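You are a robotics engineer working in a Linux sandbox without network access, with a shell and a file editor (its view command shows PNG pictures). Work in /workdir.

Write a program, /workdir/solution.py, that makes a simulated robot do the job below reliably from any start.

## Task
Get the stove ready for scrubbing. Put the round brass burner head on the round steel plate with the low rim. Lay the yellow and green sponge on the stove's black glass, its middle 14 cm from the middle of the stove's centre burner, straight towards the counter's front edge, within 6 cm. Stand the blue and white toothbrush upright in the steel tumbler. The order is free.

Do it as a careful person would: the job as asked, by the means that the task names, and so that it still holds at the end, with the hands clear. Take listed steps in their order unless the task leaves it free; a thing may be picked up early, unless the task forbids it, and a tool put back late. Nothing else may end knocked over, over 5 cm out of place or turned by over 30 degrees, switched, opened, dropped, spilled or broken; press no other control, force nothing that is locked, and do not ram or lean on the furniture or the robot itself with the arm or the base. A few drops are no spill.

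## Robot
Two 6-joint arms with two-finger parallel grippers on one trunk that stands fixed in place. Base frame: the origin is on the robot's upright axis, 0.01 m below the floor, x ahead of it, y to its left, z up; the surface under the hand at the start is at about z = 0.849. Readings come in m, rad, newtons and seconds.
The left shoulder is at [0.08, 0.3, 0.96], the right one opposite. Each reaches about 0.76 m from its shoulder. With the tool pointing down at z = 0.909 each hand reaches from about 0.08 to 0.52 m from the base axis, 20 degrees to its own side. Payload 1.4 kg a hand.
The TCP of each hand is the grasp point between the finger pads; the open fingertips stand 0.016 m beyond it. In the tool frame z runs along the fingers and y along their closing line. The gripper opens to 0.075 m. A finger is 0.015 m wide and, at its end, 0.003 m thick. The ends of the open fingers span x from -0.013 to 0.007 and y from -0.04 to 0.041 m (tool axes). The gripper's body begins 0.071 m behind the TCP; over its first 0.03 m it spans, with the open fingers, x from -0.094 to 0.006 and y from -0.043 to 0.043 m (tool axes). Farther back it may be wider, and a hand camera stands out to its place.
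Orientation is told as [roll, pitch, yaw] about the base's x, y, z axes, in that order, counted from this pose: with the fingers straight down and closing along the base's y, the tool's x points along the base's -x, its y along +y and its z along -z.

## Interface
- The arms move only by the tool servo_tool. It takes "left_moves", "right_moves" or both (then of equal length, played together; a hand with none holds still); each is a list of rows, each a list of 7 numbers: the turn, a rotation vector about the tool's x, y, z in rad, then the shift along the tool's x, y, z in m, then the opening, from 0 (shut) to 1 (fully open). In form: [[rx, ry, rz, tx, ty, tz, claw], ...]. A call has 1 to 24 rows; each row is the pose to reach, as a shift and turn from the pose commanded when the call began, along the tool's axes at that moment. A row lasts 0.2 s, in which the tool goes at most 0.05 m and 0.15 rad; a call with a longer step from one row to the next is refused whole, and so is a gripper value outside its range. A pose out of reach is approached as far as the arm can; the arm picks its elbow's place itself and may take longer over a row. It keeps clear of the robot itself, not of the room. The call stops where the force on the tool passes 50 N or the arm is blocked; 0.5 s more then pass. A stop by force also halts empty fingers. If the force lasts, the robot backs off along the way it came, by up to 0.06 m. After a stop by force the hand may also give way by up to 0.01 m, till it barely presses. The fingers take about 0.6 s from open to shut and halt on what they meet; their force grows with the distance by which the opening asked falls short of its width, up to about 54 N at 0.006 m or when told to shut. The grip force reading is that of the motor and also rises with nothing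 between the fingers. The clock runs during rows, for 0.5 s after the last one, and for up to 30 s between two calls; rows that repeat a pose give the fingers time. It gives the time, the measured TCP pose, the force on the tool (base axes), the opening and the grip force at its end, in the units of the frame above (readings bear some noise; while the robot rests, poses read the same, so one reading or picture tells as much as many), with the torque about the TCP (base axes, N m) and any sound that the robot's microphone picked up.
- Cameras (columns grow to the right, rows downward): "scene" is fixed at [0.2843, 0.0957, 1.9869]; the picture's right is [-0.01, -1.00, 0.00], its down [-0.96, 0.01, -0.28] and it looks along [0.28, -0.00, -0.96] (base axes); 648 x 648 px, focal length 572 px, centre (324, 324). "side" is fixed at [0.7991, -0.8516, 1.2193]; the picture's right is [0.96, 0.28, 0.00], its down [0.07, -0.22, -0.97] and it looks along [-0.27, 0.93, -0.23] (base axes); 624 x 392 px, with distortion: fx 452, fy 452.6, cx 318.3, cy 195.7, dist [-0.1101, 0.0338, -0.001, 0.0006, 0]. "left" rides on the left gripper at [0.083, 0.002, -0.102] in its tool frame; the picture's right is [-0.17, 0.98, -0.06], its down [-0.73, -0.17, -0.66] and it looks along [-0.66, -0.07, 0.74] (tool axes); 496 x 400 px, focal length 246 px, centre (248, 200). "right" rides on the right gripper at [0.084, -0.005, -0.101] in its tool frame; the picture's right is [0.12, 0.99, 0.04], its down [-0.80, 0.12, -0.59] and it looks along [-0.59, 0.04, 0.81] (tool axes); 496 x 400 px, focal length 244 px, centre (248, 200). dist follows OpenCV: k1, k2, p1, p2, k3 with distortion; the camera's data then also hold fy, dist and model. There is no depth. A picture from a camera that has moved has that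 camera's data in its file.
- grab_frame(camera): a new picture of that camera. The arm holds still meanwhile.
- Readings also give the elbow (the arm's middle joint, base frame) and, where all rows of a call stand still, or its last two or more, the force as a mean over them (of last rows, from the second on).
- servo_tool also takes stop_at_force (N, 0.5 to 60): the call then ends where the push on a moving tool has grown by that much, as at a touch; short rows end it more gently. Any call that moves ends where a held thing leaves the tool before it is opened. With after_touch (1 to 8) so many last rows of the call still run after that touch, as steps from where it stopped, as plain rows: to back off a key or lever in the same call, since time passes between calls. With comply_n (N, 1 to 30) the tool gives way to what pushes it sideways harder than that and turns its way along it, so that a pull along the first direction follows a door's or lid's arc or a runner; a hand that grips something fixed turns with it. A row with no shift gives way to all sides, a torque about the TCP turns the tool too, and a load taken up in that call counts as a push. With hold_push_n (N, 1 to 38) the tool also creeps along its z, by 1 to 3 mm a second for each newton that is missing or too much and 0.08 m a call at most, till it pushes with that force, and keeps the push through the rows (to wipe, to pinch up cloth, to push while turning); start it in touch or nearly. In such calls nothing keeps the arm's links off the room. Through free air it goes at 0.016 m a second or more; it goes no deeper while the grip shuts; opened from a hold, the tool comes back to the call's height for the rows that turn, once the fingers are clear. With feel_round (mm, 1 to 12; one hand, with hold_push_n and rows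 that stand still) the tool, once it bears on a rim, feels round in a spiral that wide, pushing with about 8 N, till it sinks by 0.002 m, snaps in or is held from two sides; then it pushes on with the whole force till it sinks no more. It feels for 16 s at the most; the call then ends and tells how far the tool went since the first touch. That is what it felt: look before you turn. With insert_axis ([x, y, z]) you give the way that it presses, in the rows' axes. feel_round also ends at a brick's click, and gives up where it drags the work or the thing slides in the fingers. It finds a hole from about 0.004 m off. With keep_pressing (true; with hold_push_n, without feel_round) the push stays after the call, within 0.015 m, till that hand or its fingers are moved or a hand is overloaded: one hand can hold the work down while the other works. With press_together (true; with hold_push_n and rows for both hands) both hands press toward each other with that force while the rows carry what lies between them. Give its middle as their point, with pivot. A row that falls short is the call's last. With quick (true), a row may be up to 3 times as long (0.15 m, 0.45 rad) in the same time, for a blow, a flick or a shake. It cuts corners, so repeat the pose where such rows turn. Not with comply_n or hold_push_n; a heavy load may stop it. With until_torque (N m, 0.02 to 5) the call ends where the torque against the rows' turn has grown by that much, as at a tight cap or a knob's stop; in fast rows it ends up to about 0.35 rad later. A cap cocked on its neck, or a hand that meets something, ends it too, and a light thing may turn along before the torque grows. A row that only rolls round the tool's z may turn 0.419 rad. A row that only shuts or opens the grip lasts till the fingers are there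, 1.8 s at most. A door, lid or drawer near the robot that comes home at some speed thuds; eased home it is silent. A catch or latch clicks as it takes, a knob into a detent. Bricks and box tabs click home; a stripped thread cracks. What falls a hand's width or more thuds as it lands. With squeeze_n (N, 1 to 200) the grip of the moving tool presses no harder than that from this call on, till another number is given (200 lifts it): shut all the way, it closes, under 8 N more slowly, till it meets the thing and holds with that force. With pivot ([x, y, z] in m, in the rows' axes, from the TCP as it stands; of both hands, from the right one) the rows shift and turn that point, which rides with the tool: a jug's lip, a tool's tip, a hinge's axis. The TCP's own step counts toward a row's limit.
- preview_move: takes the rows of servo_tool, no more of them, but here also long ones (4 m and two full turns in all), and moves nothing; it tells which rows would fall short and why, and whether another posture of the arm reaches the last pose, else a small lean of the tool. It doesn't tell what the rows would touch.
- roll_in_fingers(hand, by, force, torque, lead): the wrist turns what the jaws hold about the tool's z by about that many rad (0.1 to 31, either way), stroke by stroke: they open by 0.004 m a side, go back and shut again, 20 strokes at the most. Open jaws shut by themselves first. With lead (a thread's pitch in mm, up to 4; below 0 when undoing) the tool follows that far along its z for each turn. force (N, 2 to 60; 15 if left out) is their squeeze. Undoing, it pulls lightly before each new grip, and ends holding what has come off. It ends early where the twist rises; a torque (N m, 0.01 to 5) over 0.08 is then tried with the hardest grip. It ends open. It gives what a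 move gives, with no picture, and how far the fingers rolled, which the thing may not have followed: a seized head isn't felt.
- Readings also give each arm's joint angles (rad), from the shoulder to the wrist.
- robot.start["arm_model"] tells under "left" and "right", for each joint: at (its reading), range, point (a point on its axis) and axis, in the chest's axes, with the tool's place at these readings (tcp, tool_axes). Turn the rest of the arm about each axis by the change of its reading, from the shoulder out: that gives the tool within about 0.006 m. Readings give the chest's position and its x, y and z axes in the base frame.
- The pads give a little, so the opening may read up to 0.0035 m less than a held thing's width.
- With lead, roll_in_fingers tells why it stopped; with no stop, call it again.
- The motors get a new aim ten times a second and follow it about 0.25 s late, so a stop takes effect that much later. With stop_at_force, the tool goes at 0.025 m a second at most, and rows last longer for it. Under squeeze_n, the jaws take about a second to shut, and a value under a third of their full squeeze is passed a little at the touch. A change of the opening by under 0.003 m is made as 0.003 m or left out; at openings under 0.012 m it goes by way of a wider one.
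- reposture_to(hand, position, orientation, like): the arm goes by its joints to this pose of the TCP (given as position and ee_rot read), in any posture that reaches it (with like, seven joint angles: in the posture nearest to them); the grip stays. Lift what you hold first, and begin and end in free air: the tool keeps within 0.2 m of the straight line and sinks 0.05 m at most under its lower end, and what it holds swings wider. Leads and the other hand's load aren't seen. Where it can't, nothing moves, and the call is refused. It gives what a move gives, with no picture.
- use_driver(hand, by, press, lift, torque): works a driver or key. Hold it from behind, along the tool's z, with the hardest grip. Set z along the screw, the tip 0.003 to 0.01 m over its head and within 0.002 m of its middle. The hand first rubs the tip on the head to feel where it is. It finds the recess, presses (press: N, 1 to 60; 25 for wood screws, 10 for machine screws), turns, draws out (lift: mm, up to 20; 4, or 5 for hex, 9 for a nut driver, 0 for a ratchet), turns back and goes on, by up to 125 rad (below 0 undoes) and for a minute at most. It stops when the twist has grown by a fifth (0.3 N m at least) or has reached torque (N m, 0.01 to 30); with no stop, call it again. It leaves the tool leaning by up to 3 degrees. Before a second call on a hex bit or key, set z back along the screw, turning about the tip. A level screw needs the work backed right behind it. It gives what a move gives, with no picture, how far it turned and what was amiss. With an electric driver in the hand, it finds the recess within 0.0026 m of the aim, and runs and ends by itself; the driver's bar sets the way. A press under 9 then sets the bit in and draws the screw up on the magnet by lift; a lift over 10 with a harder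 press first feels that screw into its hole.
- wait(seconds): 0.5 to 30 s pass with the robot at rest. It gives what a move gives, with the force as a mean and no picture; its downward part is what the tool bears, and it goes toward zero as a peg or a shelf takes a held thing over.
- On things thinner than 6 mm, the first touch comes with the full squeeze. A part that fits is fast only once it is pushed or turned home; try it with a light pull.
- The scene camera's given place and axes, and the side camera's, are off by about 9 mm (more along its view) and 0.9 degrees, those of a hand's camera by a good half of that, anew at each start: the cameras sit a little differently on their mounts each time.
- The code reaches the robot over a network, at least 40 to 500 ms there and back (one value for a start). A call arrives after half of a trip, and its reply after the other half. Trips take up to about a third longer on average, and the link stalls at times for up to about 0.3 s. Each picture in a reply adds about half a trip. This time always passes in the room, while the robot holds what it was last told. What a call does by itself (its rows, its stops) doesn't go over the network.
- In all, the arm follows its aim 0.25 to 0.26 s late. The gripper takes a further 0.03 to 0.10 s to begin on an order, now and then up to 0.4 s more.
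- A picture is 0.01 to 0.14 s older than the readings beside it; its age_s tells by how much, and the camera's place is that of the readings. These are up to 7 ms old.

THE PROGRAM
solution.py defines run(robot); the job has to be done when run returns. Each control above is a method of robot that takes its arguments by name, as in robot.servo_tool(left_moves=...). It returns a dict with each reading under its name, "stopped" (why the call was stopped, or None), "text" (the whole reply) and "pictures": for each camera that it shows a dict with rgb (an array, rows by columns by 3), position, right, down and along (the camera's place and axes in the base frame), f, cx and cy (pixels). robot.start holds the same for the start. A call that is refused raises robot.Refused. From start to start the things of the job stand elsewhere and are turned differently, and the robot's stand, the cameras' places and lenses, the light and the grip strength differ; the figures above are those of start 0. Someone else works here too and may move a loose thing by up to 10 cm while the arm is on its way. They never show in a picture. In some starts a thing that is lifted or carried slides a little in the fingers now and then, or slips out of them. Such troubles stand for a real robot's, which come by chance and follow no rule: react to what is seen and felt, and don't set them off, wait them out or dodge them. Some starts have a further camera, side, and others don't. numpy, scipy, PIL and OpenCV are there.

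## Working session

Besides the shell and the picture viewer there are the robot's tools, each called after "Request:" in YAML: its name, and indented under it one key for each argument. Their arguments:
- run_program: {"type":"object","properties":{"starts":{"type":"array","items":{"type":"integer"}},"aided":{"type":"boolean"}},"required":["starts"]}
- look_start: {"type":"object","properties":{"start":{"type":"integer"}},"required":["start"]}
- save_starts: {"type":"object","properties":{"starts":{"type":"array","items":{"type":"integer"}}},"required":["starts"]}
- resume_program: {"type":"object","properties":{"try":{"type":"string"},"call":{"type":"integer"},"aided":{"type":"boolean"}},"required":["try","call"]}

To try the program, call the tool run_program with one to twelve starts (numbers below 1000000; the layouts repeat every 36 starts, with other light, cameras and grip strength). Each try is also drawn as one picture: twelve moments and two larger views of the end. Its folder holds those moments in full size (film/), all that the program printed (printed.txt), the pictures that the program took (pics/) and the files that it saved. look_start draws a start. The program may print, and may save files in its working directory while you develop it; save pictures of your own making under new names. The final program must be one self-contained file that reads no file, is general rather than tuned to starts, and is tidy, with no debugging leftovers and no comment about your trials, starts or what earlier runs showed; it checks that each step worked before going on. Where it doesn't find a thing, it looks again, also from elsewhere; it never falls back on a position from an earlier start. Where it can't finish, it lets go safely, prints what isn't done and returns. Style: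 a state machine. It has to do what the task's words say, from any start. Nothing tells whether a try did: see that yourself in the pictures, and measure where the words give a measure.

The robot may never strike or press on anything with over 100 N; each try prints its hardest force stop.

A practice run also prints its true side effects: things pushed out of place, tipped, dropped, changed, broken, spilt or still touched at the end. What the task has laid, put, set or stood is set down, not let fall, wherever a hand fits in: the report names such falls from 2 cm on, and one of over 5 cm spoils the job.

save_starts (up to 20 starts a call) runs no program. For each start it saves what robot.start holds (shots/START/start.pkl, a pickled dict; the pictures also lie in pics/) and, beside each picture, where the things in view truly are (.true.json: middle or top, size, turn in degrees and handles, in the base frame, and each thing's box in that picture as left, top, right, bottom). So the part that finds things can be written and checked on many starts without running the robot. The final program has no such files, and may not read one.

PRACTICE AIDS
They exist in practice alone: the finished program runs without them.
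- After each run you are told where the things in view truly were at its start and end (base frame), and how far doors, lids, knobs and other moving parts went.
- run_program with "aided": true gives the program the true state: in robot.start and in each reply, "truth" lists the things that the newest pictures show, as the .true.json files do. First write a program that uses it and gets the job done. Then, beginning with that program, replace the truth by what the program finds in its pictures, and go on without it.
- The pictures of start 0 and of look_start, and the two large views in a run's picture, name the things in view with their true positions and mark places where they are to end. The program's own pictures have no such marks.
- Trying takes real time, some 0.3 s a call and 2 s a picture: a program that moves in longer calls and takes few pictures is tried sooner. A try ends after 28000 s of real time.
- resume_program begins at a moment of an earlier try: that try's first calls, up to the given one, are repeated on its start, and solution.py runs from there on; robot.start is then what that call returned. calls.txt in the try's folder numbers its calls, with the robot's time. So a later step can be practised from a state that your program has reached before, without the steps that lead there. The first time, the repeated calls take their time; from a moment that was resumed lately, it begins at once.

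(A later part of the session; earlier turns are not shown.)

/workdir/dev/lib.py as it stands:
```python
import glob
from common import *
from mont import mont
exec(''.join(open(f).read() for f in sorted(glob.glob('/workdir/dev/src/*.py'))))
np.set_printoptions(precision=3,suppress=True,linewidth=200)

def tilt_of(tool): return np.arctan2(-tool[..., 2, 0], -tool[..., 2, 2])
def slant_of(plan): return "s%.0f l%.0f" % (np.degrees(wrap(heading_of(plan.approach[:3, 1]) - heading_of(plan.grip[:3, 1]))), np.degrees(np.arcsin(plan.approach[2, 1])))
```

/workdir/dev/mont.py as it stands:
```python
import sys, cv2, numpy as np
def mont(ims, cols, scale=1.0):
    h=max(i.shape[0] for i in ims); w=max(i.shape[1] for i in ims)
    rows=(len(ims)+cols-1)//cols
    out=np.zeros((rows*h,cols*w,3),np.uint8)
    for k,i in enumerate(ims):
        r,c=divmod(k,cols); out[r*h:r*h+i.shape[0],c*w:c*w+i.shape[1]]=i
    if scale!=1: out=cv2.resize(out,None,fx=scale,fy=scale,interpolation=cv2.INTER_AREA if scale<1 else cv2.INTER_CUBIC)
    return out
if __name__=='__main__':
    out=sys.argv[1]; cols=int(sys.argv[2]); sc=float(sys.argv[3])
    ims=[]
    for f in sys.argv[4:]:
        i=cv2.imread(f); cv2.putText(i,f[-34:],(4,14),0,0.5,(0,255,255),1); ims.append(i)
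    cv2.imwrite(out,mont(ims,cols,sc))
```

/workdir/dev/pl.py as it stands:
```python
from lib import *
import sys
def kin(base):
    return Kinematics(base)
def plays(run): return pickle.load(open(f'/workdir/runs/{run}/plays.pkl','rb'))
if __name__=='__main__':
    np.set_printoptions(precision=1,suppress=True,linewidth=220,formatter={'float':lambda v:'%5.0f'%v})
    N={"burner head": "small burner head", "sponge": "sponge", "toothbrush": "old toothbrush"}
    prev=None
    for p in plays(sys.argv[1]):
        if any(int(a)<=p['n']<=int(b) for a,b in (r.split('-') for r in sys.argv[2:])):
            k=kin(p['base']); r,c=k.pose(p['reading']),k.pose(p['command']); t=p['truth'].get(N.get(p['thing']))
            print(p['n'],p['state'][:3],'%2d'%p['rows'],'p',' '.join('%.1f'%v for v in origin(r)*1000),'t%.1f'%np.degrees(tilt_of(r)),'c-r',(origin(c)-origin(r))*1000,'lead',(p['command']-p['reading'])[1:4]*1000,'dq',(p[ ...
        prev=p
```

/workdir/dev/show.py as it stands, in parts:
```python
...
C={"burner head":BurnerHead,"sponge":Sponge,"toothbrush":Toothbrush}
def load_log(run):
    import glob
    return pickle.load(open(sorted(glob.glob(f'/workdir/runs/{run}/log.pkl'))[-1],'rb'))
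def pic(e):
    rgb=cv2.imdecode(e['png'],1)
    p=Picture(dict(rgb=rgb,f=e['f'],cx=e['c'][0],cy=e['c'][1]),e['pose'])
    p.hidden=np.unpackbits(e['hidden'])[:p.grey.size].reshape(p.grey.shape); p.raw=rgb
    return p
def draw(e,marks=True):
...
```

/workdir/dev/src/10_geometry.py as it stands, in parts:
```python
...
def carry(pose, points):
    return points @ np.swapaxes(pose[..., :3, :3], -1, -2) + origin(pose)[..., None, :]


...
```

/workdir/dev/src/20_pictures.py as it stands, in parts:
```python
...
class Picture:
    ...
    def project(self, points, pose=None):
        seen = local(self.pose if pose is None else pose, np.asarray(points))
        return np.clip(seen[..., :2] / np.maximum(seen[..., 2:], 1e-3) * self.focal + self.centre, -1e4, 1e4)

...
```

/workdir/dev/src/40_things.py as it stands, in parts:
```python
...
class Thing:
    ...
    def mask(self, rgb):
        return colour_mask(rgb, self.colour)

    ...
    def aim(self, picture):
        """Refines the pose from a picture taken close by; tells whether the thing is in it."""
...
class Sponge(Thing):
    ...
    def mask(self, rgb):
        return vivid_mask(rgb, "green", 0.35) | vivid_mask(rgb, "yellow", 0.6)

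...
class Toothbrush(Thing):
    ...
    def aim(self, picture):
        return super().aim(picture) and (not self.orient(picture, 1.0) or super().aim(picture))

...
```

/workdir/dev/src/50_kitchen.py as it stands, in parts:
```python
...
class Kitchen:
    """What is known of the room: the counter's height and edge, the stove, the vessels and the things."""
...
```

Request:
run_program:
  starts: [1,2,3,5,6,7]
  aided: true

```text
start 1: the program ran to its end; ended at 567 s after 361 calls; force stops 0; side effects: none; picture: runs/011_start1/film.png
truly, at the start (base frame, m): small burner head middle [0.786, 0.294, 0.961], turned -85.0 degrees; steel plate middle [0.588, 0.078, 0.862], turned 165.0 degrees; sponge middle [0.573, 0.321, 0.865]; gas stove middle [0.94, 0.309, 0.906], turned -85.0 degrees; old toothbrush middle [0.566, -0.264, 0.857], turned 118.0 degrees; steel tumbler middle [0.665, -0.211, 0.895], turned 19.0 degrees; large burner knob middle [0.717, 0.352, 0.909], turned to 0.0 degrees (shut 0.0, open 170.0); small burner knob middle [0.723, 0.286, 0.909], turned to 0.0 degrees (shut 0.0, open 170.0); medium burner knob middle [0.729, 0.22, 0.909], turned to 0.0 degrees (shut 0.0, open 170.0); top stove unit pan drawer middle [0.717, 0.138, 0.729], slid to 0.0 (shut 0.0, open 0.475)
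truly, at the end (base frame, m): small burner head middle [0.786, 0.294, 0.961], turned -85.0 degrees; steel plate middle [0.588, 0.078, 0.862], turned 165.0 degrees; sponge middle [0.573, 0.321, 0.865]; gas stove middle [0.94, 0.309, 0.906], turned -85.0 degrees; old toothbrush middle [0.715, -0.185, 0.935], turned 138.0 degrees; steel tumbler middle [0.735, -0.205, 0.895], turned 18.0 degrees
truly, parts that move: large burner knob turns from 0 (shut) to 170 (open) degrees: 0 at the start, 0 to 0 on the way, 0 at the end; small burner knob turns from 0 (shut) to 170 (open) degrees: 0 at the start, 0 to 0 on the way, 0 at the end; medium burner knob turns from 0 (shut) to 170 (open) degrees: 0 at the start, 0 to 0 on the way, 0 at the end; top stove unit pan drawer slides from 0 (shut) to 475 (open) mm: 0 at the start, 0 to 0 on the way, 0 at the end
Setback: no grip brings the toothbrush to its place
Setback: no grip brings the toothbrush to its place
The burner head is NOT on the plate.
The sponge is NOT on the glass before the centre burner.
The toothbrush is NOT upright in the tumbler.
RESULT head 293 z99 t0 | sponge 262 b401 z16 | brush 28 z86 t118 tumbler t0

start 2: the program ran to its end; ended at 476 s after 275 calls; force stops 0; side effects: none; picture: runs/011_start2/film.png
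truly, at the start (base frame, m): small burner head middle [0.025, 0.867, 0.946], turned -1.0 degrees; steel plate middle [0.227, 0.604, 0.847], turned 5.0 degrees; sponge middle [-0.001, 0.607, 0.85]; gas stove middle [0.026, 1.022, 0.891], turned -1.0 degrees; old toothbrush middle [0.565, 0.682, 0.842], turned 117.0 degrees; steel tumbler middle [0.466, 0.609, 0.88], turned 3.0 degrees
truly, at the end (base frame, m): small burner head middle [0.236, 0.615, 0.85], turned -34.0 degrees; steel plate middle [0.227, 0.604, 0.847], turned 5.0 degrees; sponge middle [0.041, 0.906, 0.95]; gas stove middle [0.026, 1.022, 0.891], turned -1.0 degrees; old toothbrush middle [0.483, 0.628, 0.924], turned 46.0 degrees; steel tumbler middle [0.469, 0.611, 0.88], turned 3.0 degrees
truly, parts that move: small burner knob turns from 0 (shut) to 170 (open) degrees: 0 at the start, 0 to 0 on the way, 0 at the end; medium burner knob turns from 0 (shut) to 170 (open) degrees: 0 at the start, 0 to 0 on the way, 0 at the end; large burner knob turns from 0 (shut) to 170 (open) degrees: 0 at the start, 0 to 0 on the way, 0 at the end; top stove unit pan drawer slides from 0 (shut) to 475 (open) mm: 0 at the start, 0 to 0 on the way, 0 at the end; middle stove unit pan drawer slides from 0 (shut) to 475 (open) mm: 0 at the start, 0 to 0 on the way, 0 at the end
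Setback: the fingers missed the toothbrush
Setback: the fingers missed the toothbrush
Setback: the left arm stopped short (stopped in row 15 (left hand): the held thing left the tool; the commanded pose is now the measured one)
Setback: the left arm stopped short (stopped in row 7 (left hand): the held thing left the tool; the commanded pose is now the measured one)
RESULT head 14 z3 t0 | sponge 11 b151 z116 | brush 22 z90 t62 tumbler t0

start 3: the program ran to its end; ended at 288 s after 171 calls; force stops 0; side effects: none; picture: runs/011_start3/film.png
truly, at the start (base frame, m): small burner head middle [0.667, 0.308, 0.945], turned -91.0 degrees; steel plate middle [0.43, 0.107, 0.846], turned 167.0 degrees; sponge middle [0.542, 0.34, 0.85]; gas stove middle [0.823, 0.307, 0.89], turned -91.0 degrees; old toothbrush middle [0.402, -0.1, 0.842], turned -169.0 degrees; steel tumbler middle [0.455, -0.201, 0.88], turned 150.0 degrees; small burner knob middle [0.604, 0.307, 0.893], turned to 0.0 degrees (shut 0.0, open 170.0); medium burner knob middle [0.603, 0.241, 0.893], turned to 0.0 degrees (shut 0.0, open 170.0); large burner knob middle [0.605, 0.373, 0.893], turned to 0.0 degrees (shut 0.0, open 170.0); top stove unit pan drawer middle [0.553, 0.175, 0.714], slid to 0.0 (shut 0.0, open 0.475); pan support middle [0.608, -0.518, 0.859], turned -56.0 degrees; pan support middle [0.788, -0.412, 0.859], turned -84.0 degrees; medium burner drip tray middle [0.738, 0.064, 0.932], turned -91.0 degrees; pan support middle [0.819, -0.224, 0.859], turned -83.0 degrees; large burner drip tray middle [0.746, 0.549, 0.932], turned -91.0 degrees
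truly, at the end (base frame, m): small burner head middle [0.437, 0.099, 0.849], turned -120.0 degrees; steel plate middle [0.43, 0.107, 0.846], turned 167.0 degrees; sponge middle [0.712, 0.308, 0.95]; gas stove middle [0.823, 0.307, 0.89], turned -91.0 degrees; old toothbrush middle [0.43, -0.205, 0.92], turned 180.0 degrees; steel tumbler middle [0.459, -0.206, 0.88], turned 150.0 degrees
truly, parts that move: small burner knob turns from 0 (shut) to 170 (open) degrees: 0 at the start, 0 to 0 on the way, 0 at the end; medium burner knob turns from 0 (shut) to 170 (open) degrees: 0 at the start, 0 to 0 on the way, 0 at the end; large burner knob turns from 0 (shut) to 170 (open) degrees: 0 at the start, 0 to 0 on the way, 0 at the end; top stove unit pan drawer slides from 0 (shut) to 475 (open) mm: 0 at the start, 0 to 0 on the way, 0 at the end; middle stove unit pan drawer slides from 0 (shut) to 475 (open) mm: 0 at the start, 0 to 0 on the way, 0 at the end
   ~moved old toothbrush [0.471, -0.225, 0.932] [0.432, -0.207, 0.921] call 147
RESULT head 11 z3 t0 | sponge 5 b145 z117 | brush 29 z87 t119 tumbler t0

start 5: the program ran to its end; ended at 317 s after 216 calls; force stops 0; side effects: none; picture: runs/011_start5/film.png
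truly, at the start (base frame, m): small burner head middle [0.691, 0.376, 0.961], turned -95.0 degrees; steel plate middle [0.444, 0.114, 0.862], turned 175.0 degrees; sponge middle [0.456, 0.437, 0.865]; gas stove middle [0.846, 0.364, 0.906], turned -95.0 degrees; old toothbrush middle [0.343, -0.197, 0.857], turned 59.0 degrees; steel tumbler middle [0.483, -0.149, 0.895], turned -77.0 degrees; medium burner knob middle [0.623, 0.313, 0.909], turned to 0.0 degrees (shut 0.0, open 170.0); top stove unit pan drawer middle [0.569, 0.25, 0.729], slid to 0.0 (shut 0.0, open 0.475); small burner knob middle [0.628, 0.379, 0.909], turned to 0.0 degrees (shut 0.0, open 170.0); pan support middle [0.587, -0.479, 0.875], turned -104.0 degrees; large burner knob middle [0.633, 0.444, 0.909], turned to 0.0 degrees (shut 0.0, open 170.0); lighter button middle [0.55, -0.64, 0.86], slid to -0.0 (shut 0.0, open 0.016); medium burner drip tray middle [0.746, 0.127, 0.947], turned -95.0 degrees; gas lighter middle [0.543, -0.734, 0.86], turned -95.0 degrees; middle stove unit pan drawer middle [0.563, 0.25, 0.494], slid to 0.0 (shut 0.0, open 0.475); pan support middle [0.808, -0.165, 0.875], turned -87.0 degrees
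truly, at the end (base frame, m): small burner head middle [0.435, 0.122, 0.865], turned -128.0 degrees; steel plate middle [0.444, 0.114, 0.862], turned 175.0 degrees; sponge middle [0.724, 0.377, 0.965]; gas stove middle [0.846, 0.364, 0.906], turned -95.0 degrees; old toothbrush middle [0.504, -0.138, 0.947], turned 39.0 degrees; steel tumbler middle [0.484, -0.149, 0.895], turned -77.0 degrees
truly, parts that move: medium burner knob turns from 0 (shut) to 170 (open) degrees: 0 at the start, 0 to 0 on the way, 0 at the end; top stove unit pan drawer slides from 0 (shut) to 475 (open) mm: 0 at the start, 0 to 0 on the way, 0 at the end; small burner knob turns from 0 (shut) to 170 (open) degrees: 0 at the start, 0 to 0 on the way, 0 at the end; large burner knob turns from 0 (shut) to 170 (open) degrees: 0 at the start, 0 to 0 on the way, 0 at the end; lighter button slides from 0 (shut) to 16 (open) mm: -0 at the start, -0 to -0 on the way, -0 at the end; middle stove unit pan drawer slides from 0 (shut) to 475 (open) mm: 0 at the start, 0 to 0 on the way, 0 at the end
Setback: the right arm stopped short (stopped in row 14 (right hand): the held thing left the tool; the commanded pose is now the measured one)
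Setback: the fingers missed the toothbrush
RESULT head 12 z3 t0 | sponge 17 b157 z116 | brush 23 z98 t79 tumbler t0

start 6: the program ran to its end; ended at 260 s after 196 calls; force stops 0; side effects: none; picture: runs/011_start6/film.png
truly, at the start (base frame, m): small burner head middle [0.733, 0.386, 0.962], turned -95.0 degrees; steel plate middle [0.495, 0.203, 0.863], turned -115.0 degrees; sponge middle [0.436, 0.432, 0.866]; gas stove middle [0.888, 0.374, 0.907], turned -95.0 degrees; old toothbrush middle [0.485, -0.134, 0.858], turned -71.0 degrees; steel tumbler middle [0.584, -0.008, 0.896], turned -28.0 degrees; medium burner knob middle [0.664, 0.324, 0.909], turned to 0.0 degrees (shut 0.0, open 170.0); top stove unit pan drawer middle [0.61, 0.261, 0.73], slid to 0.0 (shut 0.0, open 0.475); small burner knob middle [0.67, 0.39, 0.909], turned to 0.0 degrees (shut 0.0, open 170.0); pan support middle [0.631, -0.515, 0.876], turned -106.0 degrees; large burner knob middle [0.676, 0.455, 0.909], turned to 0.0 degrees (shut 0.0, open 170.0); lighter button middle [0.585, -0.628, 0.861], slid to -0.0 (shut 0.0, open 0.016); pan support middle [0.775, -0.347, 0.876], turned -156.0 degrees; gas lighter middle [0.577, -0.723, 0.861], turned -95.0 degrees; medium burner drip tray middle [0.787, 0.138, 0.948], turned -95.0 degrees
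truly, at the end (base frame, m): small burner head middle [0.478, 0.204, 0.866], turned -104.0 degrees; steel plate middle [0.495, 0.203, 0.863], turned -115.0 degrees; sponge middle [0.778, 0.381, 0.966]; gas stove middle [0.888, 0.374, 0.907], turned -95.0 degrees; old toothbrush middle [0.601, 0.006, 0.948], turned 28.0 degrees; steel tumbler middle [0.584, -0.008, 0.896], turned -28.0 degrees
truly, parts that move: medium burner knob turns from 0 (shut) to 170 (open) degrees: 0 at the start, 0 to 0 on the way, 0 at the end; top stove unit pan drawer slides from 0 (shut) to 475 (open) mm: 0 at the start, 0 to 0 on the way, 0 at the end; small burner knob turns from 0 (shut) to 170 (open) degrees: 0 at the start, 0 to 0 on the way, 0 at the end; large burner knob turns from 0 (shut) to 170 (open) degrees: 0 at the start, 0 to 0 on the way, 0 at the end; lighter button slides from 0 (shut) to 16 (open) mm: -0 at the start, -0 to -0 on the way, -0 at the end
RESULT head 17 z3 t0 | sponge 5 b144 z116 | brush 22 z98 t84 tumbler t0

start 7: the program ran to its end; ended at 234 s after 137 calls; force stops 0; side effects: none; picture: runs/011_start7/film.png
truly, at the start (base frame, m): small burner head middle [0.592, 0.57, 0.943], turned -83.0 degrees; steel plate middle [0.432, 0.303, 0.844], turned 115.0 degrees; sponge middle [0.454, 0.546, 0.847]; gas stove middle [0.746, 0.59, 0.888], turned -83.0 degrees; old toothbrush middle [0.327, 0.046, 0.84], turned 80.0 degrees; steel tumbler middle [0.46, 0.06, 0.877], turned -10.0 degrees; pan support middle [0.685, -0.228, 0.857], turned -54.0 degrees; lighter button middle [0.657, -0.453, 0.842], slid to -0.0 (shut 0.0, open 0.016); large burner knob middle [0.521, 0.626, 0.891], turned to 0.0 degrees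 (shut 0.0, open 170.0); gas lighter middle [0.668, -0.547, 0.842], turned -83.0 degrees; small burner knob middle [0.529, 0.56, 0.891], turned to 0.0 degrees (shut 0.0, open 170.0); medium burner knob middle [0.537, 0.495, 0.891], turned to 0.0 degrees (shut 0.0, open 170.0); top stove unit pan drawer middle [0.497, 0.422, 0.712], slid to 0.0 (shut 0.0, open 0.475)
truly, at the end (base frame, m): small burner head middle [0.422, 0.304, 0.847], turned -109.0 degrees; steel plate middle [0.432, 0.303, 0.844], turned 115.0 degrees; sponge middle [0.636, 0.578, 0.947]; gas stove middle [0.746, 0.59, 0.888], turned -83.0 degrees; old toothbrush middle [0.48, 0.047, 0.921], turned -31.0 degrees; steel tumbler middle [0.461, 0.059, 0.877], turned -10.0 degrees
truly, parts that move: lighter button slides from 0 (shut) to 16 (open) mm: -0 at the start, -0 to -0 on the way, -0 at the end; large burner knob turns from 0 (shut) to 170 (open) degrees: 0 at the start, 0 to 0 on the way, 0 at the end; small burner knob turns from 0 (shut) to 170 (open) degrees: 0 at the start, 0 to 0 on the way, 0 at the end; medium burner knob turns from 0 (shut) to 170 (open) degrees: 0 at the start, 0 to 0 on the way, 0 at the end; top stove unit pan drawer slides from 0 (shut) to 475 (open) mm: 0 at the start, 0 to 0 on the way, 0 at the end
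RESULT head 10 z3 t0 | sponge 5 b145 z116 | brush 22 z90 t61 tumbler t0
```

```bash
cd /workdir/dev; cat > tr.sh <<'E'
#!/bin/bash
# tr.sh RUN from_call to_call
awk -v a=${2:-0} -v b=${3:-99999} '/^[A-Z_]+ \[call/{n=$3+0} n>=a&&n<=b' /workdir/runs/$1/trace.txt | sed 's/  */ /g; s/ cpu [0-9]*//; s/array//; s/\[ /[/g; s/'"'"'//g; s/\.,/,/g' | grep -v "follow.*False" | awk '/^[A-Z_]+ \[call/{printf "\n%s %s:",substr($1,1,5),$3; next}{printf "%s;",substr($0,1,'${W:-170}')}'; echo
E
chmod +x tr.sh; ./tr.sh 011_start1 0 60; grep -n "Setback\|moved" ../runs/011_start1/trace.txt | cut -c1-120 | awk -F: '{$1="";print}' | uniq -c; ./tr.sh 011_start3 100
```

```text
RAISE 0:
MAP_R 4:
SURVE 5: found plate [-5.6 -3.6] tumbler [-6.1 -3.8] | burner err [-5.9 -5.1 -9. ] | sponge err [-3.6 -2.3 -8.5] | toothb err [-8.1 -4.7 -8.5] yaw 1;
CHOOS 8: plan burner head (cost 2.81, left, tilt 72, x -0.004, q, ([-1, 61, 48, -1, 0, 0.]), skew 0 lean 0, stop, None); matches 21 of 7 pictures; calib left [0. 0.4 0.7 3.7 -1. -2.7] mount [-4.9 1.9 0.3] counter 0.8436 [0.849, 0.963] ties 31 stove [-9.2 3. ] goal [825. 304.8 943.6] edge 4.2;
SURVE 26: found plate [-1.8 1.9] tumbler [-2.4 3.6] | burner err [-4.3 -1.8 -5.4] | sponge err [0. -0.1 -4.9] | toothb err [-3.7 1.3 -4.9] yaw 2;
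CHOOS 28: plan burner head (cost 2.91, left, tilt 72, x -0.004, q, ([-1, 55, 59, -6, 0, 0.]), skew 0 lean 0, stop, None);
APPRO 28: aim True misfit 0.35 scale 0.999 err [15.4 0.1 -6.8];
CHOOS 32: plan burner head None;Setback: no grip brings the burner head to its place;
RECOV 32:
SURVE 33: found plate [-1.8 1.9] tumbler [-2.4 3.6] | burner err [-4.3 -1.8 -5.4] | sponge err [0.2 0.3 -4.9] | toothb err [-3.1 1.6 -4.9] yaw 1;
CHOOS 35: plan burner head (cost 2.91, left, tilt 72, x -0.004, q, ([-1, 55, 59, -6, 0, 0.]), skew 0 lean 0, stop, None);
APPRO 35: aim True misfit 0.41 scale 0.999 err [16.1 -0. -7. ];
CHOOS 39: plan burner head None;Setback: no grip brings the burner head to its place;
RECOV 39:
SURVE 40: found plate [-1.8 1.9] tumbler [-2.4 3.6] | burner err [-3.8 -2.2 -5.4] | sponge err [-0.8 -0. -4.9] | toothb err [-3.4 1.4 -4.9] yaw 1;
CHOOS 42: plan burner head (cost 2.92, left, tilt 72, x -0.004, q, ([-1, 55, 59, -6, -0, -0.]), skew 0 lean 0, stop, None);
APPRO 42: aim True misfit 0.41 scale 0.999 err [15.5 0.2 -6.8]; follow 0.125 True [0.72, 0.23];
CHOOS 46: plan burner head None;Setback: no grip brings the burner head to its place;
RECOV 46:
SURVE 47: found plate [-1.8 1.9] tumbler [-2.4 3.6] | burner err [-3.5 -2.2 -5.4] | sponge err [-0.8 0.2 -4.9] | toothb err [-3.4 1.4 -4.9] yaw 1;
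CHOOS 49: plan burner head (cost 2.93, left, tilt 72, x -0.004, q, ([-1, 55, 59, -6, 0, 0.]), skew 0 lean 0, stop, None);
APPRO 49: aim True misfit 0.42 scale 0.999 err [13.7 0.3 -7.4];
CHOOS 53: plan burner head None;Setback: no grip brings the burner head to its place;
RECOV 53:
SURVE 54: found plate [-1.8 1.9] tumbler [-2.4 3.6] | burner err [-4.4 -1.8 -5.4] | sponge err [-0.6 -0.1 -4.9] | toothb err [-2.7 1.8 -4.9] yaw 1;
CHOOS 56: plan burner head (cost 2.91, left, tilt 72, x -0.004, q, ([-1, 54, 59, -6, -0, -0.]), skew 0 lean 0, stop, None);
APPRO 56: aim True misfit 0.36 scale 0.999 err [13.7 -0. -7.3];
CHOOS 60: plan burner head None;Setback: no grip brings the burner head to its place;
RECOV 60:
      6  Setback  no grip brings the burner head to its place
      8  Setback  the sponge is gone from under the hand
      1     ~moved steel tumbler [0.665, -0.211, 0.895] [0.734, -0.205, 0.895] call 175
      8  Setback  no grip brings the toothbrush to its place

ALIGN 100: settle 0 miss [-0.9 1.2 3.7]; aim True misfit 0.32 scale 0.992 err [-2.4 0.3 2. ] yaw 3; settle 2 miss [1.3 -0.7 -1. ]; aim True misfit 0.42 scale 0.991 err [-2.8 0.1 -0.4] yaw 3;
GRASP 106: touch 3.9 miss [-0.8 -1.1 3.8] z: 869.6/2 859.1/2 857.3/1 855.9/2 855.7/4; held misfit 0.41 scale 0.991 open 0.0076 seen err [0.3 0.7 1. ] yaw 0 tilt 10/1 | assumed err [-3.2 0.2 3.8] yaw 0 tilt 10/1 | swing 0 slide [2.8 1. 3.5];
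TRANS 114: target [467. -215.4 965.3] tilt 75 q [-52. 43. 80. -18. 0. -0.] room 0.033; held misfit 0.45 scale 0.988 open 0.0076 seen err [6.3 -0.5 6.1] yaw 11 tilt 84/84 | assumed err [3.3 1.9 9.6] yaw 11 tilt 84/84 | swing -0 slide [2.4 0.9 4.5];
SET_D 118: settle 0 miss [-1.6 0.4 -0.2]; touch 11.9 miss [12. 0.2 1. ] z: 1070.1/0 1060.1/2 1051.8/0 1041.9/1 1037.1/1 1034.4/2 1026.5/2 1018.0/2 1006.5/1 997.6/3 987.7/2 982.6/2 979.1/2 979.1/2 978.7/3; handle shows False;
SURVE 136: found plate [0.8 -3.8] tumbler None | burner DONE err [0.3 -4.6 -3.6] | sponge DONE err [3.3 -0.5 -3.1] | toothb None;
SEARC 139: found plate [0.8 -3.8] tumbler None | burner DONE err [0.3 -4.6 -3.6] | sponge DONE err [3.3 -0.5 -3.1] | toothb None; ~moved old toothbrush [0.471, -0.225, 0.932] [0.432, -0.207, 0.921] call 147; matches 21 of 7 pictures; calib right [0. -0.4 -0.3 0.4 3.1 -0.8] mount [-0.4 2.6 2. ] counter 0.8313 [0.833, 0.947] ties 194 stove [-1. -3.1] goal [716. 306.1 931.3] edge -1.2; found plate [0.8 -3.8] tumbler [-3.4 -0.9] | burner DONE err [0.3 -4.6 -3.6] | sponge DONE err [3.3 -0.5 -3.1] | toothb None; calib left [0. -0.1 0.3 0.1 1.1 -0.7] mount [-7.3 0.1 6. ] counter 0.8304 [0.833, 0.947] ties 194 stove [3. -2.9] goal [720. 305.4 930.4] edge -0.7; found plate [0.8 -3.8] tumbler [-3.4 -0.9] | burner DONE err [0.3 -4.6 -3.6] | sponge DONE err [3.3 -0.5 -3.1] | toothb None; calib left [0. -0.1 0.3 0.1 1.1 -0.7] mount [-7.3 0.1 6. ] counter 0.8304 [0.833, 0.947] ties 194 stove [3. -2.9] goal [720. 305.4 930.4] edge -0.7; found plate [0.8 -3.8] tumbler [-3.4 -0.9] | burner DONE err [0.3 -4.6 -3.6] | sponge DONE err [3.3 -0.5 -3.1] | toothb None; calib left [0. -0.1 0.3 0.1 1.1 -0.7] mount [-7.3 0.1 6. ] counter 0.8304 [0.833, 0.947] ties 194 stove [3. -2.9] goal [720. 305.4 930.4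] edge -0.7; found plate [0.8 -3.8] tumbler [-3.4 -0.9] | burner DONE err [0.3 -4.6 -3.6] | sponge DONE err [3.3 -0.5 -3.1] | toothb DONE None;
LET_G 169:The burner head is on the plate.;The sponge is on the glass before the centre burner.;The toothbrush is upright in the tumbler.;RESULT head 11 z3 t0 | sponge 5 b145 z117 | brush 29 z87 t119 tumbler t0;
```

```bash
cd /workdir/dev; W=130 ./tr.sh 011_start1 68 84; W=130 ./tr.sh 011_start1 165 235 | cut -c1-400;  W=150 ./tr.sh 011_start2 95 | grep -v "^SURVE\|^RECOV" | cut -c1-330; W=150 ./tr.sh 011_start5 100 | grep -v "^SURVE\|^RECOV" | cut -c1-330
```

```text
SURVE 68: found plate [-1.8 1.9] tumbler [-2.4 3.6] | burner err [-4.3 -1.8 -5.4] | sponge err [-0.4 0.1 -4.9] | toothb err [-3.7 1.3 -4.9];
CHOOS 70: plan sponge (cost 7.23, left, tilt 48, x 0.008, q, ([10, 27, 107, 3, 26, 26.]), skew 0 lean 0, stop, None);
APPRO 70: aim True misfit 1.45 scale 1.000 err [-2. 0.6 -5. ];
ALIGN 74: settle 0 miss [-0.1 0.2 0.8]; aim False misfit 4.46 scale 0.975 err [-2. 0.6 -5. ];Setback: the sponge is gone from under the hand;
RECOV 77:
SURVE 78: found plate [-1.8 1.9] tumbler [-2.4 3.6] | burner err [-3.9 -2.2 -5.4] | sponge err [-0.2 0.5 -4.9] | toothb err [-3.7 1.3 -4.9];
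CHOOS 80: plan sponge (cost 7.23, left, tilt 48, x 0.008, q, ([10, 28, 107, 3, 26, 26.]), skew 0 lean 0, stop, None);
APPRO 80: aim True misfit 1.66 scale 1.002 err [-3.1 1.1 -4.2];
ALIGN 84: settle 0 miss [-0.1 0.6 1.1]; aim False misfit 4.46 scale 0.968 err [-3.1 1.1 -4.2];Setback: the sponge is gone from under the hand;

SURVE 169: found plate [0.6 -0.6] tumbler [1.9 1.2] | burner err [-2.1 -4.3 -6.6] | sponge err [1.1 -3.2 -6.1] | toothb err [0.7 -1. -6.1] y;
CHOOS 171: plan toothbrush (cost 0.91, right, tilt -8, x 0.037, q, ([16, 49, 64, 65, 8, -103.]), skew 0 lean 0, stop, None);
APPRO 171: sight True [-0.5 3.6] [0.80, 0.34]; ~moved steel tumbler [0.665, -0.211, 0.895] [0.734, -0.205, 0.895] call 175; aim True misfit 0.45 scale 1.020 err [-1. 2.7 -1.7] yaw 2; follow 0.037 True [0.82, 0.27];
CHOOS 177: plan toothbrush (cost 1.05, right, tilt -0, x 0.035, q, ([13, 51, 59, 70, -0, -106.]), skew 0 lean 0, stop, None);
APPRO 177: sight True [3.3 0. ] [0.70, 0.29]; aim True misfit 0.45 scale 1.004 err [-1. -0.4 -0.7] yaw 1;
ALIGN 183: settle 0 miss [-1. -0.5 1.7]; aim True misfit 0.19 scale 0.998 err [-1.3 3.9 -1.3] yaw -0; settle 1 miss [-0.6 -0. -0.3]; aim True misfit 0.23 scale 0.997 err [-1.4 4. -1.9] yaw -1;
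GRASP 188: touch 0.9 miss [0.3 1.3 0.9] z: 882.0/1 875.9/1 870.4/1 868.7/2 866.7/4 866.5/6; held misfit 0.28 scale 0.997 open 0.0077 seen err [-0.1 3.6 -0.4] yaw -1 tilt 3/2 | assumed err [-1.1 3.7 -0.2] yaw -1 tilt 3/2 |;
TRANS 197: target [750.2 -203.1 977.4] tilt 84 q [8. 50. 73. -27. -0. 0.] room 0.035; held misfit 0.44 scale 0.988 open 0.0076 seen err [7.2 2.7 -0.7] yaw -19 tilt 86/85 | assumed err [2.7 2.3 -1.2] yaw -19 tilt 86/;
SET_D 201: settle 0 miss [-2.5 -2. 0.3]; touch 5.0 miss [5. 0.2 0.1] z: 1083.3/2 1073.8/2 1066.2/3 1058.4/3 1051.3/2 1041.4/2 1032.1/1 1022.0/2 1013.2/2 1002.0/2 999.3/3 ; handle shows False;
SURVE 219: found plate [0.6 -0.6] tumbler [-0.1 1.2] | burner err [-2.2 -4.2 -6.6] | sponge err [1.5 -2.7 -6.1] | toothb None;
SEARC 221: found plate [0.6 -0.6] tumbler [-0.1 1.2] | burner err [-2.2 -4.2 -6.6] | sponge err [1.5 -2.7 -6.1] | toothb None; calib right [0. 0.4 0.1 0.6 -1.5 -1.6] mount [4.1 1.8 -3.6] counter 0.8424 [0.849, 0.963] ties 49 stove [-4.9 0.5] goal [829.4 30; found plate [0.6 -0.6] tumbler [-0.1 1.2] | burner err [-2.2 -4.2 -6.6] | sponge err [1.5 -2.7 -6.1] | toothb None; calib left [0. 0.4 0.7 3.7

CHOOS 98: plan toothbrush (cost 16.51, left, tilt -16, x 0.039, q, ([47, 60, 52, 41, 6, -110.]), skew 40 lean -24, stop, None);
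APPRO 98: sight True [-10.5 -2.8] [0.79, 0.24]; aim True misfit 0.28 scale 1.005 err [-5.6 2.6 4.3] yaw 1;
ALIGN 104: settle 0 miss [-0. 0.5 0.8]; aim True misfit 0.36 scale 0.998 err [-2.7 2.3 3.8] yaw 3;
GRASP 107: touch -3.7 miss [1.2 -0.9 -3.4] z: 891.2/0 890.0/1 886.8/1 884.0/2 878.5/3 876.4/2 875.3/4 874.7/6 874.4/8 874.2/8;Setback: the fingers missed the toothbrush;
CHOOS 123: plan toothbrush (cost 19.32, left, tilt 40, x 0.027, q, ([37, 60, 51, 31, -27, -64.]), skew -11 lean -24, stop, array([-18.1, 623.3, 853.3]));
APPRO 123: sight True [-10.5 -2.8] [0.78, 0.27]; aim True misfit 0.82 scale 0.982 err [-3.6 9.5 -1.9] yaw 0;
ALIGN 129: settle 0 miss [1.1 -0.1 1.5]; aim True misfit 0.21 scale 1.000 err [-4.2 9.1 -1.9] yaw 0;
GRASP 132: touch 3.1 miss [4.2 1.4 -0. ] z: 879.6/-1 879.2/-1 879.1/2 875.6/1 873.0/4 872.9/4 872.1/6 872.3/7 871.8/6;Setback: the fingers missed the toothbrush;
CHOOS 146: plan toothbrush (cost 18.02, left, tilt 40, x 0.007, q, ([35, 61, 49, 31, -27, -65.]), skew -11 lean -24, stop, array([0.7, 607.5, 853.3]));
APPRO 146: sight True [-10.5 -2.8] [0.78, 0.23]; aim True misfit 0.83 scale 0.980 err [-4.2 9.5 -2.3] yaw 0;
ALIGN 152: settle 0 miss [0.4 -0.1 0.8]; aim True misfit 0.20 scale 1.000 err [-5.4 12.7 -2.5] yaw -0;
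GRASP 155: touch 3.6 miss [2.8 1.8 1.7] z: 885.2/2 877.1/2 875.2/1 872.9/4 872.4/5 872.3/6 871.9/7; held misfit 1.33 scale 0.986 open 0.0079 seen err [-7.1 8.8 0.3] yaw -7 tilt 16/25 | assumed err [-12.5 10.8 7.4] yaw -5 tilt 16/25 | swing 4 slide [;
TRANS 165: target [0.7 607.5 853.3] tilt 40 q [97. -1. 144. 1. -17. -22.] room 0.031; !call 166 servo_tool stopped in row 15 (left hand): the held thing left the tool; the commanded pose is now the measured one [heard: thud, stopped in;Setback: the left arm stopped short (stopped in row 15 (left hand): the held thing left the to
CHOOS 171: plan toothbrush (cost 8.21, left, tilt 40, x 0.027, q, ([48, 57, 56, 27, 4, -8.]), skew -11 lean -8, stop, array([12. , 656.3, 853.3]));
APPRO 171: sight True [-9.7 -4. ] [0.85, 0.29]; aim True misfit 0.50 scale 0.987 err [-0.2 8.4 3.5] yaw -2 tilt 174/0;
ALIGN 177: settle 0 miss [0.4 -0.1 0.6]; aim True misfit 0.37 scale 1.004 err [-0.7 7.2 5.6] yaw -3 tilt 174/0;
GRASP 180: touch -0.9 miss [-0.6 -0.4 -0.6] z: 879.7/1 878.7/2 875.1/3 874.0/2 868.9/3 868.8/4 868.4/5 867.7/8; held misfit 0.69 scale 0.991 open 0.0076 seen err [3.8 8.7 7.4] yaw 1 tilt 160/8 | assumed err [1.7 3.6 7.6] yaw 1 tilt 160/8 | swing -1 slide [-4.3 ;
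TRANS 191: target [12. 656.3 853.3] tilt 40 q [111. 20. 114. 34. 39. 72.] room 0.031; !call 192 servo_tool stopped in row 7 (left hand): the held thing left the tool; the commanded pose is now the measured one [stopped in row 7 (left h;Setback: the left arm stopped short (stopped in row 7 (left hand): the held thing left the too
CHOOS 197: plan toothbrush (cost 6.95, left, tilt 30, x -0.021, q, ([52, 58, 49, 43, 6, 10.]), skew 0 lean 0, stop, array([21.4, 584.9, 854. ]));
APPRO 197: sight True [-9.3 -2.8] [0.87, 0.27]; aim True misfit 0.56 scale 0.968 err [-0.5 6.4 -2.3] yaw 1;
ALIGN 203: settle 0 miss [2. 0.1 2. ]; aim True misfit 1.02 scale 1.004 err [1.3 4.4 -0.6] yaw 1;
GRASP 206: touch 3.2 miss [2.2 -0.4 2.4] z: 868.4/1 867.6/1 864.4/4 863.8/4 863.6/6 863.4/8; held misfit 1.42 scale 1.004 open 0.0121 seen err [-2. 2.8 -0.5] yaw 0 tilt 2/5 | assumed err [1.2 4.1 2.5] yaw 0 tilt 2/0 | swing 5 slide [2.9 1.1 -;
TRANS 215: target [21.4 584.9 854. ] tilt 30 q [96. -2. 139. 16. -14. -26.] room 0.031; held misfit 1.49 scale 1.008 open 0.0121 seen err [-7.1 -1.7 5.9] yaw 0 tilt 2/2 | assumed err [-7.2 0.6 5.1] yaw 0 tilt 2/1 | swing 1 slide [1.1 1.2;
SET_D 219: settle 0 miss [-0.7 -1.1 0. ]; touch 1.8 miss [4.4 1.8 -0.6] z: 876.6/2 871.8/2 868.5/2 864.7/2 863.0/2 862.5/4;
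CHOOS 229: plan toothbrush (cost 0.91, left, tilt -8, x 0.037, q, ([107, 38, 86, 64, 2, -17.]), skew 0 lean 0, stop, None);
APPRO 229: sight True [-9.3 -2.8] [0.87, 0.27]; aim True misfit 0.59 scale 1.020 err [-5.2 -6.4 8. ] yaw 1;
ALIGN 235: settle 0 miss [-1.9 -0.5 2.5]; aim True misfit 0.31 scale 1.000 err [-5.1 -5.5 7.8] yaw 1;
GRASP 238: touch -1.8 miss [0.8 0.2 -1.7] z: 879.0/1 869.4/2 865.3/2 861.4/1 857.9/3 857.6/4 857.2/6 857.0/9; held misfit 0.32 scale 0.995 open 0.0077 seen err [-3.6 -5.1 8.2] yaw -0 tilt 3/5 | assumed err [-2.4 -5.3 7.1] yaw -0 tilt 3/1 | swing 5 slide [-1.6;
TRANS 249: target [466. 613.8 973.7] tilt 77 q [39. 13. 128. -37. 0. 0.] room 0.032; held misfit 0.72 scale 0.983 open 0.0077 seen err [5.5 3.8 3.6] yaw -10 tilt 84/85 | assumed err [0.7 -0.2 1.9] yaw -10 tilt 84/84 | swing -2 slide [;
SET_D 253: settle 0 miss [-1.1 -0.7 0.2]; touch -2.1 miss [-1.6 0.2 -2.6] z: 1094.7/3 1083.4/3 1073.6/3 1063.9/2 1053.5/3 1043.6/1 1033.8/3 1023.5/3 1013.3/2 1007.8/3 1002.6/1 999.1/2 995.4/3; handle shows False;
LET_G 275:The burner head is on the plate.;The sponge is on the glass before the centre burner.;The toothbrush is upright in the tumbler.;RESULT head 14 z3 t0 | sponge 11 b151 z116 | brush 22 z90 t62 tumbler t0;

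CHOOS 115: plan toothbrush (cost 1.23, right, tilt -0, x 0.035, q, ([29, 23, 104, 53, -0, -42.]), skew 11 lean 0, stop, None);
APPRO 115: sight True [0.7 -1.6] [0.89, 0.30]; aim True misfit 0.51 scale 1.009 err [2.1 -0. -1.1] yaw -1;
ALIGN 121: settle 0 miss [-0.2 -0.4 1.5]; aim True misfit 0.38 scale 0.993 err [2.3 2.4 -3.1] yaw -2;
GRASP 124: touch 2.8 miss [0.4 0.1 2.8] z: 881.8/2 872.1/1 868.5/2 864.7/3 864.6/7 864.3/8 864.2/10; held misfit 0.32 scale 0.993 open 0.0076 seen err [0.6 0.9 0.7] yaw 0 tilt 9/5 | assumed err [0.6 2.5 0.7] yaw 0 tilt 9/0 | swing 5 slide [1. -0.5 2.;
TRANS 134: target [495.9 -146.3 979.3] tilt 84 q [19. 5. 142. -51. -0. -0.] room 0.033; !call 135 servo_tool stopped in row 14 (right hand): the held thing left the tool; the commanded pose is now the measured one [stopped in row 14 (rig;Setback: the right arm stopped short (stopped in row 14 (right hand): the held thing left th
CHOOS 140: plan toothbrush (cost 10.81, right, tilt -8, x 0.037, q, ([38, 44, 72, 62, 18, -34.]), skew 11 lean -16, stop, None);
APPRO 140: sight True [-0.5 -1.6] [0.83, 0.32]; aim True misfit 0.28 scale 1.013 err [3.3 1.7 -0.5] yaw -0 tilt 11/0;
ALIGN 146: settle 0 miss [-0.8 -1.3 -1.4]; aim True misfit 0.46 scale 0.992 err [3.3 1.5 -2.6] yaw -1 tilt 11/0;
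CHOOS 149: plan toothbrush (cost 11.41, right, tilt -16, x 0.039, q, ([39, 55, 54, 76, 22, -29.]), skew 11 lean -16, stop, None);
APPRO 149: aim True misfit 0.40 scale 1.017 err [3. 1. 1.] yaw -0 tilt 11/0;
ALIGN 153: settle 0 miss [-3.6 -0.9 0.9]; aim True misfit 0.52 scale 1.019 err [1. -0.4 5.6] yaw 1 tilt 11/0;
GRASP 156: touch -3.8 miss [1.8 -0.2 -3.6] z: 884.9/0 882.4/0 878.1/0 875.9/0 873.4/2 873.1/4 872.9/4 873.0/6 872.6/6;Setback: the fingers missed the toothbrush;
CHOOS 171: plan toothbrush (cost 12.43, right, tilt -8, x 0.037, q, ([35, 50, 61, 73, 7, -54.]), skew 26 lean 0, stop, None);
APPRO 171: sight True [-0.5 -1.6] [0.82, 0.33]; aim True misfit 0.37 scale 1.009 err [3.5 0.6 -1.7] yaw -0;
ALIGN 177: settle 0 miss [-0.6 -0.8 2.7]; aim True misfit 2.08 scale 1.013 err [-1.6 -0.2 1.9] yaw 2; settle 2 miss [2.5 0.8 -2.4]; aim True misfit 1.98 scale 1.008 err [-0.8 0.7 4.1] yaw 3;
GRASP 183: touch -2.3 miss [0.9 0.6 -2.2] z: 876.8/-1 875.4/1 872.9/1 868.0/0 867.0/4 867.0/4 866.7/6; held misfit 4.57 scale 0.988 open 0.0076 seen err [-0.2 2.6 1.7] yaw -2 tilt 1/1 | assumed err [-0.2 2.6 1.7] yaw -2 tilt 1/1 | swing 0 slide [-0. 0.;
TRANS 193: target [493.9 -146.6 981.8] tilt 76 q [19. 1. 136. -34. -0. 0.] room 0.035; held misfit 0.57 scale 0.991 open 0.0076 seen err [7. -0.9 2.2] yaw -17 tilt 83/83 | assumed err [3.6 -0.3 3.2] yaw -17 tilt 83/84 | swing 1 slide [-;
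SET_D 197: settle 0 miss [-3.3 0.7 0.9]; touch 6.0 miss [6.3 -0. -0.7] z: 1084.9/2 1074.5/2 1064.2/3 1054.1/2 1042.6/2 1034.0/4 1023.4/1 1013.5/2 1002.8/3 999.9/3 995.1/2 991.7/2 989.6/4 989; handle shows False;
LET_G 216:The burner head is on the plate.;The sponge is on the glass before the centre burner.;The toothbrush is upright in the tumbler.;RESULT head 12 z3 t0 | sponge 17 b157 z116 | brush 23 z98 t79 tumbler t0;
```

```bash
cd /workdir/dev; python3 pl.py 011_start2 114-121 140-143 161-164 | sed 's/  */ /g'; python3 pl.py 011_start5 164-168 | sed 's/  */ /g'; cat > fitshow.py <<'E'
"""fitshow.py run:n,... cols scale"""
from show import *
ims=[]; cache={}
for a in sys.argv[1].split(','):
    run,n=a.split(':'); 
    if run not in cache: cache={run:load_log(run)}
    e=next(e for e in cache[run] if e['n']>=int(n)); p=pic(e); im=draw(e,False)
    if e['cam']!='scene' and e['believed'] is not None and e['grip'] is None:
        t=C[e['thing']](Kitchen([])); t.pose=e['believed']; t.evidence=9; ok=t.aim(p)
        m=t.mask(p.rgb); cs,_=cv2.findContours(m.astype(np.uint8),cv2.RETR_LIST,cv2.CHAIN_APPROX_NONE); cv2.drawContours(im,cs,-1,(255,0,0),1)
        cv2.polylines(im,[cv2.convexHull(p.project(carry(t.pose,t.model)).astype(np.int32))],True,(255,0,255) if ok else (0,255,255),1)
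    if e['cam']=='scene':
        c=np.array(e['truth'][sys.argv[4] if len(sys.argv)>4 else 'steel tumbler']['centre']); u,v=p.project(c).astype(int); im=cv2.resize(cv2.getRectSubPix(p.raw,(124,100),(float(u),float(v))),(496,400),interpolation=cv2.INTER_CUBIC)
    ims.append(cv2.resize(im[...,::-1],(496,400)))
cv2.imwrite('m1.png',mont(ims,int(sys.argv[2]),float(sys.argv[3])))
E
python3 fitshow.py 011_start1:72,011_start1:75,011_start1:220,011_start3:137,011_start2:105,011_start2:130,011_start2:164,011_start5:154,011_start5:178 3 .85
```

```text
114 gra 1 p 536.7 720.9 875.3 t-19.1 c-r [ 0 -2 -14] lead [ 13 22 -24] dq [ 1 2 -3] F [ 6 8 4] o44 [ 565 682 842] 0
115 gra 1 p 536.8 720.7 874.7 t-19.4 c-r [ -0 -2 -17] lead [ 18 25 -30] dq [ -1 6 -7] F [ 4 6 6] o44 [ 565 682 842] 0
116 gra 1 p 536.6 720.9 874.4 t-19.7 c-r [ 0 -2 -21] lead [ 22 30 -37] dq [ -1 4 -5] F [ 3 6 8] o44 [ 565 682 842] 0
117 gra 1 p 536.5 721.1 874.2 t-20.0 c-r [ 0 -2 -25] lead [ 25 38 -47] dq [ 1 2 -3] F [ 3 6 8] o44 [ 565 682 842] 0
118 gra 3 p 539.8 723.8 869.1 t-20.2 c-r [ -3 -5 -19] lead [ 25 4 13] dq [ -0 33 -60] F [ 1 3 3] o0 [ 571 686 842] 11
119 gra 1 p 543.2 731.3 877.6 t-21.2 c-r [ -7 -13 -28] lead [ 27 12 44] dq [ -2 -7 -31] F [ -1 -0 -1] o44 [ 570 686 842] 0
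120 rec 5 p 542.7 729.6 914.8 t-20.7 c-r [ 2 0 11] lead [ -14 -7 1] dq [ -22 -112 142] F [ -1 -1 -2] o44 [ 570 686 842] 0
140 gra 1 p 548.0 728.9 872.3 t42.2 c-r [ -1 -4 -24] lead [ 25 29 -25] dq [ -3 6 -6] F [ 8 5 7] o44 [ 570 686 842] 0
141 gra 1 p 547.2 729.7 871.8 t42.4 c-r [ -0 -5 -27] lead [ 32 27 -27] dq [ -4 11 -11] F [ 4 0 6] o44 [ 570 686 842] 0
142 gra 3 p 551.3 729.5 868.6 t42.6 c-r [ -5 -5 -24] lead [ 33 -1 20] dq [ -2 28 -47] F [ -2 -1 3] o0 [ 577 688 842] 0
143 gra 1 p 559.7 732.3 874.5 t43.1 c-r [ -13 -8 -30] lead [ 27 13 49] dq [ 7 -14 -29] F [ 5 4 3] o44 [ 578 688 842] 0
161 gra 1 p 563.6 714.9 872.3 t41.0 c-r [ -2 0 -20] lead [ 23 28 -36] dq [ -2 3 -2] F [ 3 1 6] o44 [ 578 688 842] 0
162 gra 1 p 563.4 715.2 871.9 t41.3 c-r [ -2 -0 -24] lead [ 29 29 -39] dq [ -3 9 -10] F [ 4 1 7] o44 [ 578 688 842] 0
163 gra 3 p 565.6 717.0 866.2 t41.6 c-r [ -4 -2 -18] lead [ 24 5 6] dq [ 4 24 -45] F [ 1 -1 3] o8 [ 585 689 842] 13
164 gra 5 p 565.2 715.5 892.0 t41.1 c-r [ 0 2 13] lead [ -22 4 -6] dq [ -10 -91 113] F [ -2 -2 -2] o8 [ 583 688 866] 16
164 gra 1 p 441.6 -94.0 873.0 t-14.4 c-r [ -1 -1 -11] lead [ 13 19 -22] dq [ -10 17 -15] F [ 8 8 6] o44 [ 428 -129 857] 11
165 gra 1 p 441.8 -94.4 872.6 t-14.4 c-r [ -2 -1 -15] lead [ 16 28 -33] dq [ -0 2 -2] F [ 3 4 6] o44 [ 428 -129 857] 11
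166 gra 3 p 440.6 -93.7 870.4 t-14.5 c-r [ -0 -1 -13] lead [ 14 22 -29] dq [ 2 6 -5] F [ 2 4 5] o0 [ 430 -130 857] 0
167 gra 1 p 449.3 -95.5 872.9 t-14.0 c-r [ -9 1 -15] lead [ 17 25 -6] dq [ -3 -3 -23] F [ 4 3 7] o44 [ 431 -131 857] 0
168 rec 5 p 448.7 -96.3 909.3 t-14.5 c-r [ -0 2 7] lead [ -11 -11 8] dq [ -4 -134 149] F [ 1 1 -2] o44 [ 431 -131 857] 0
```

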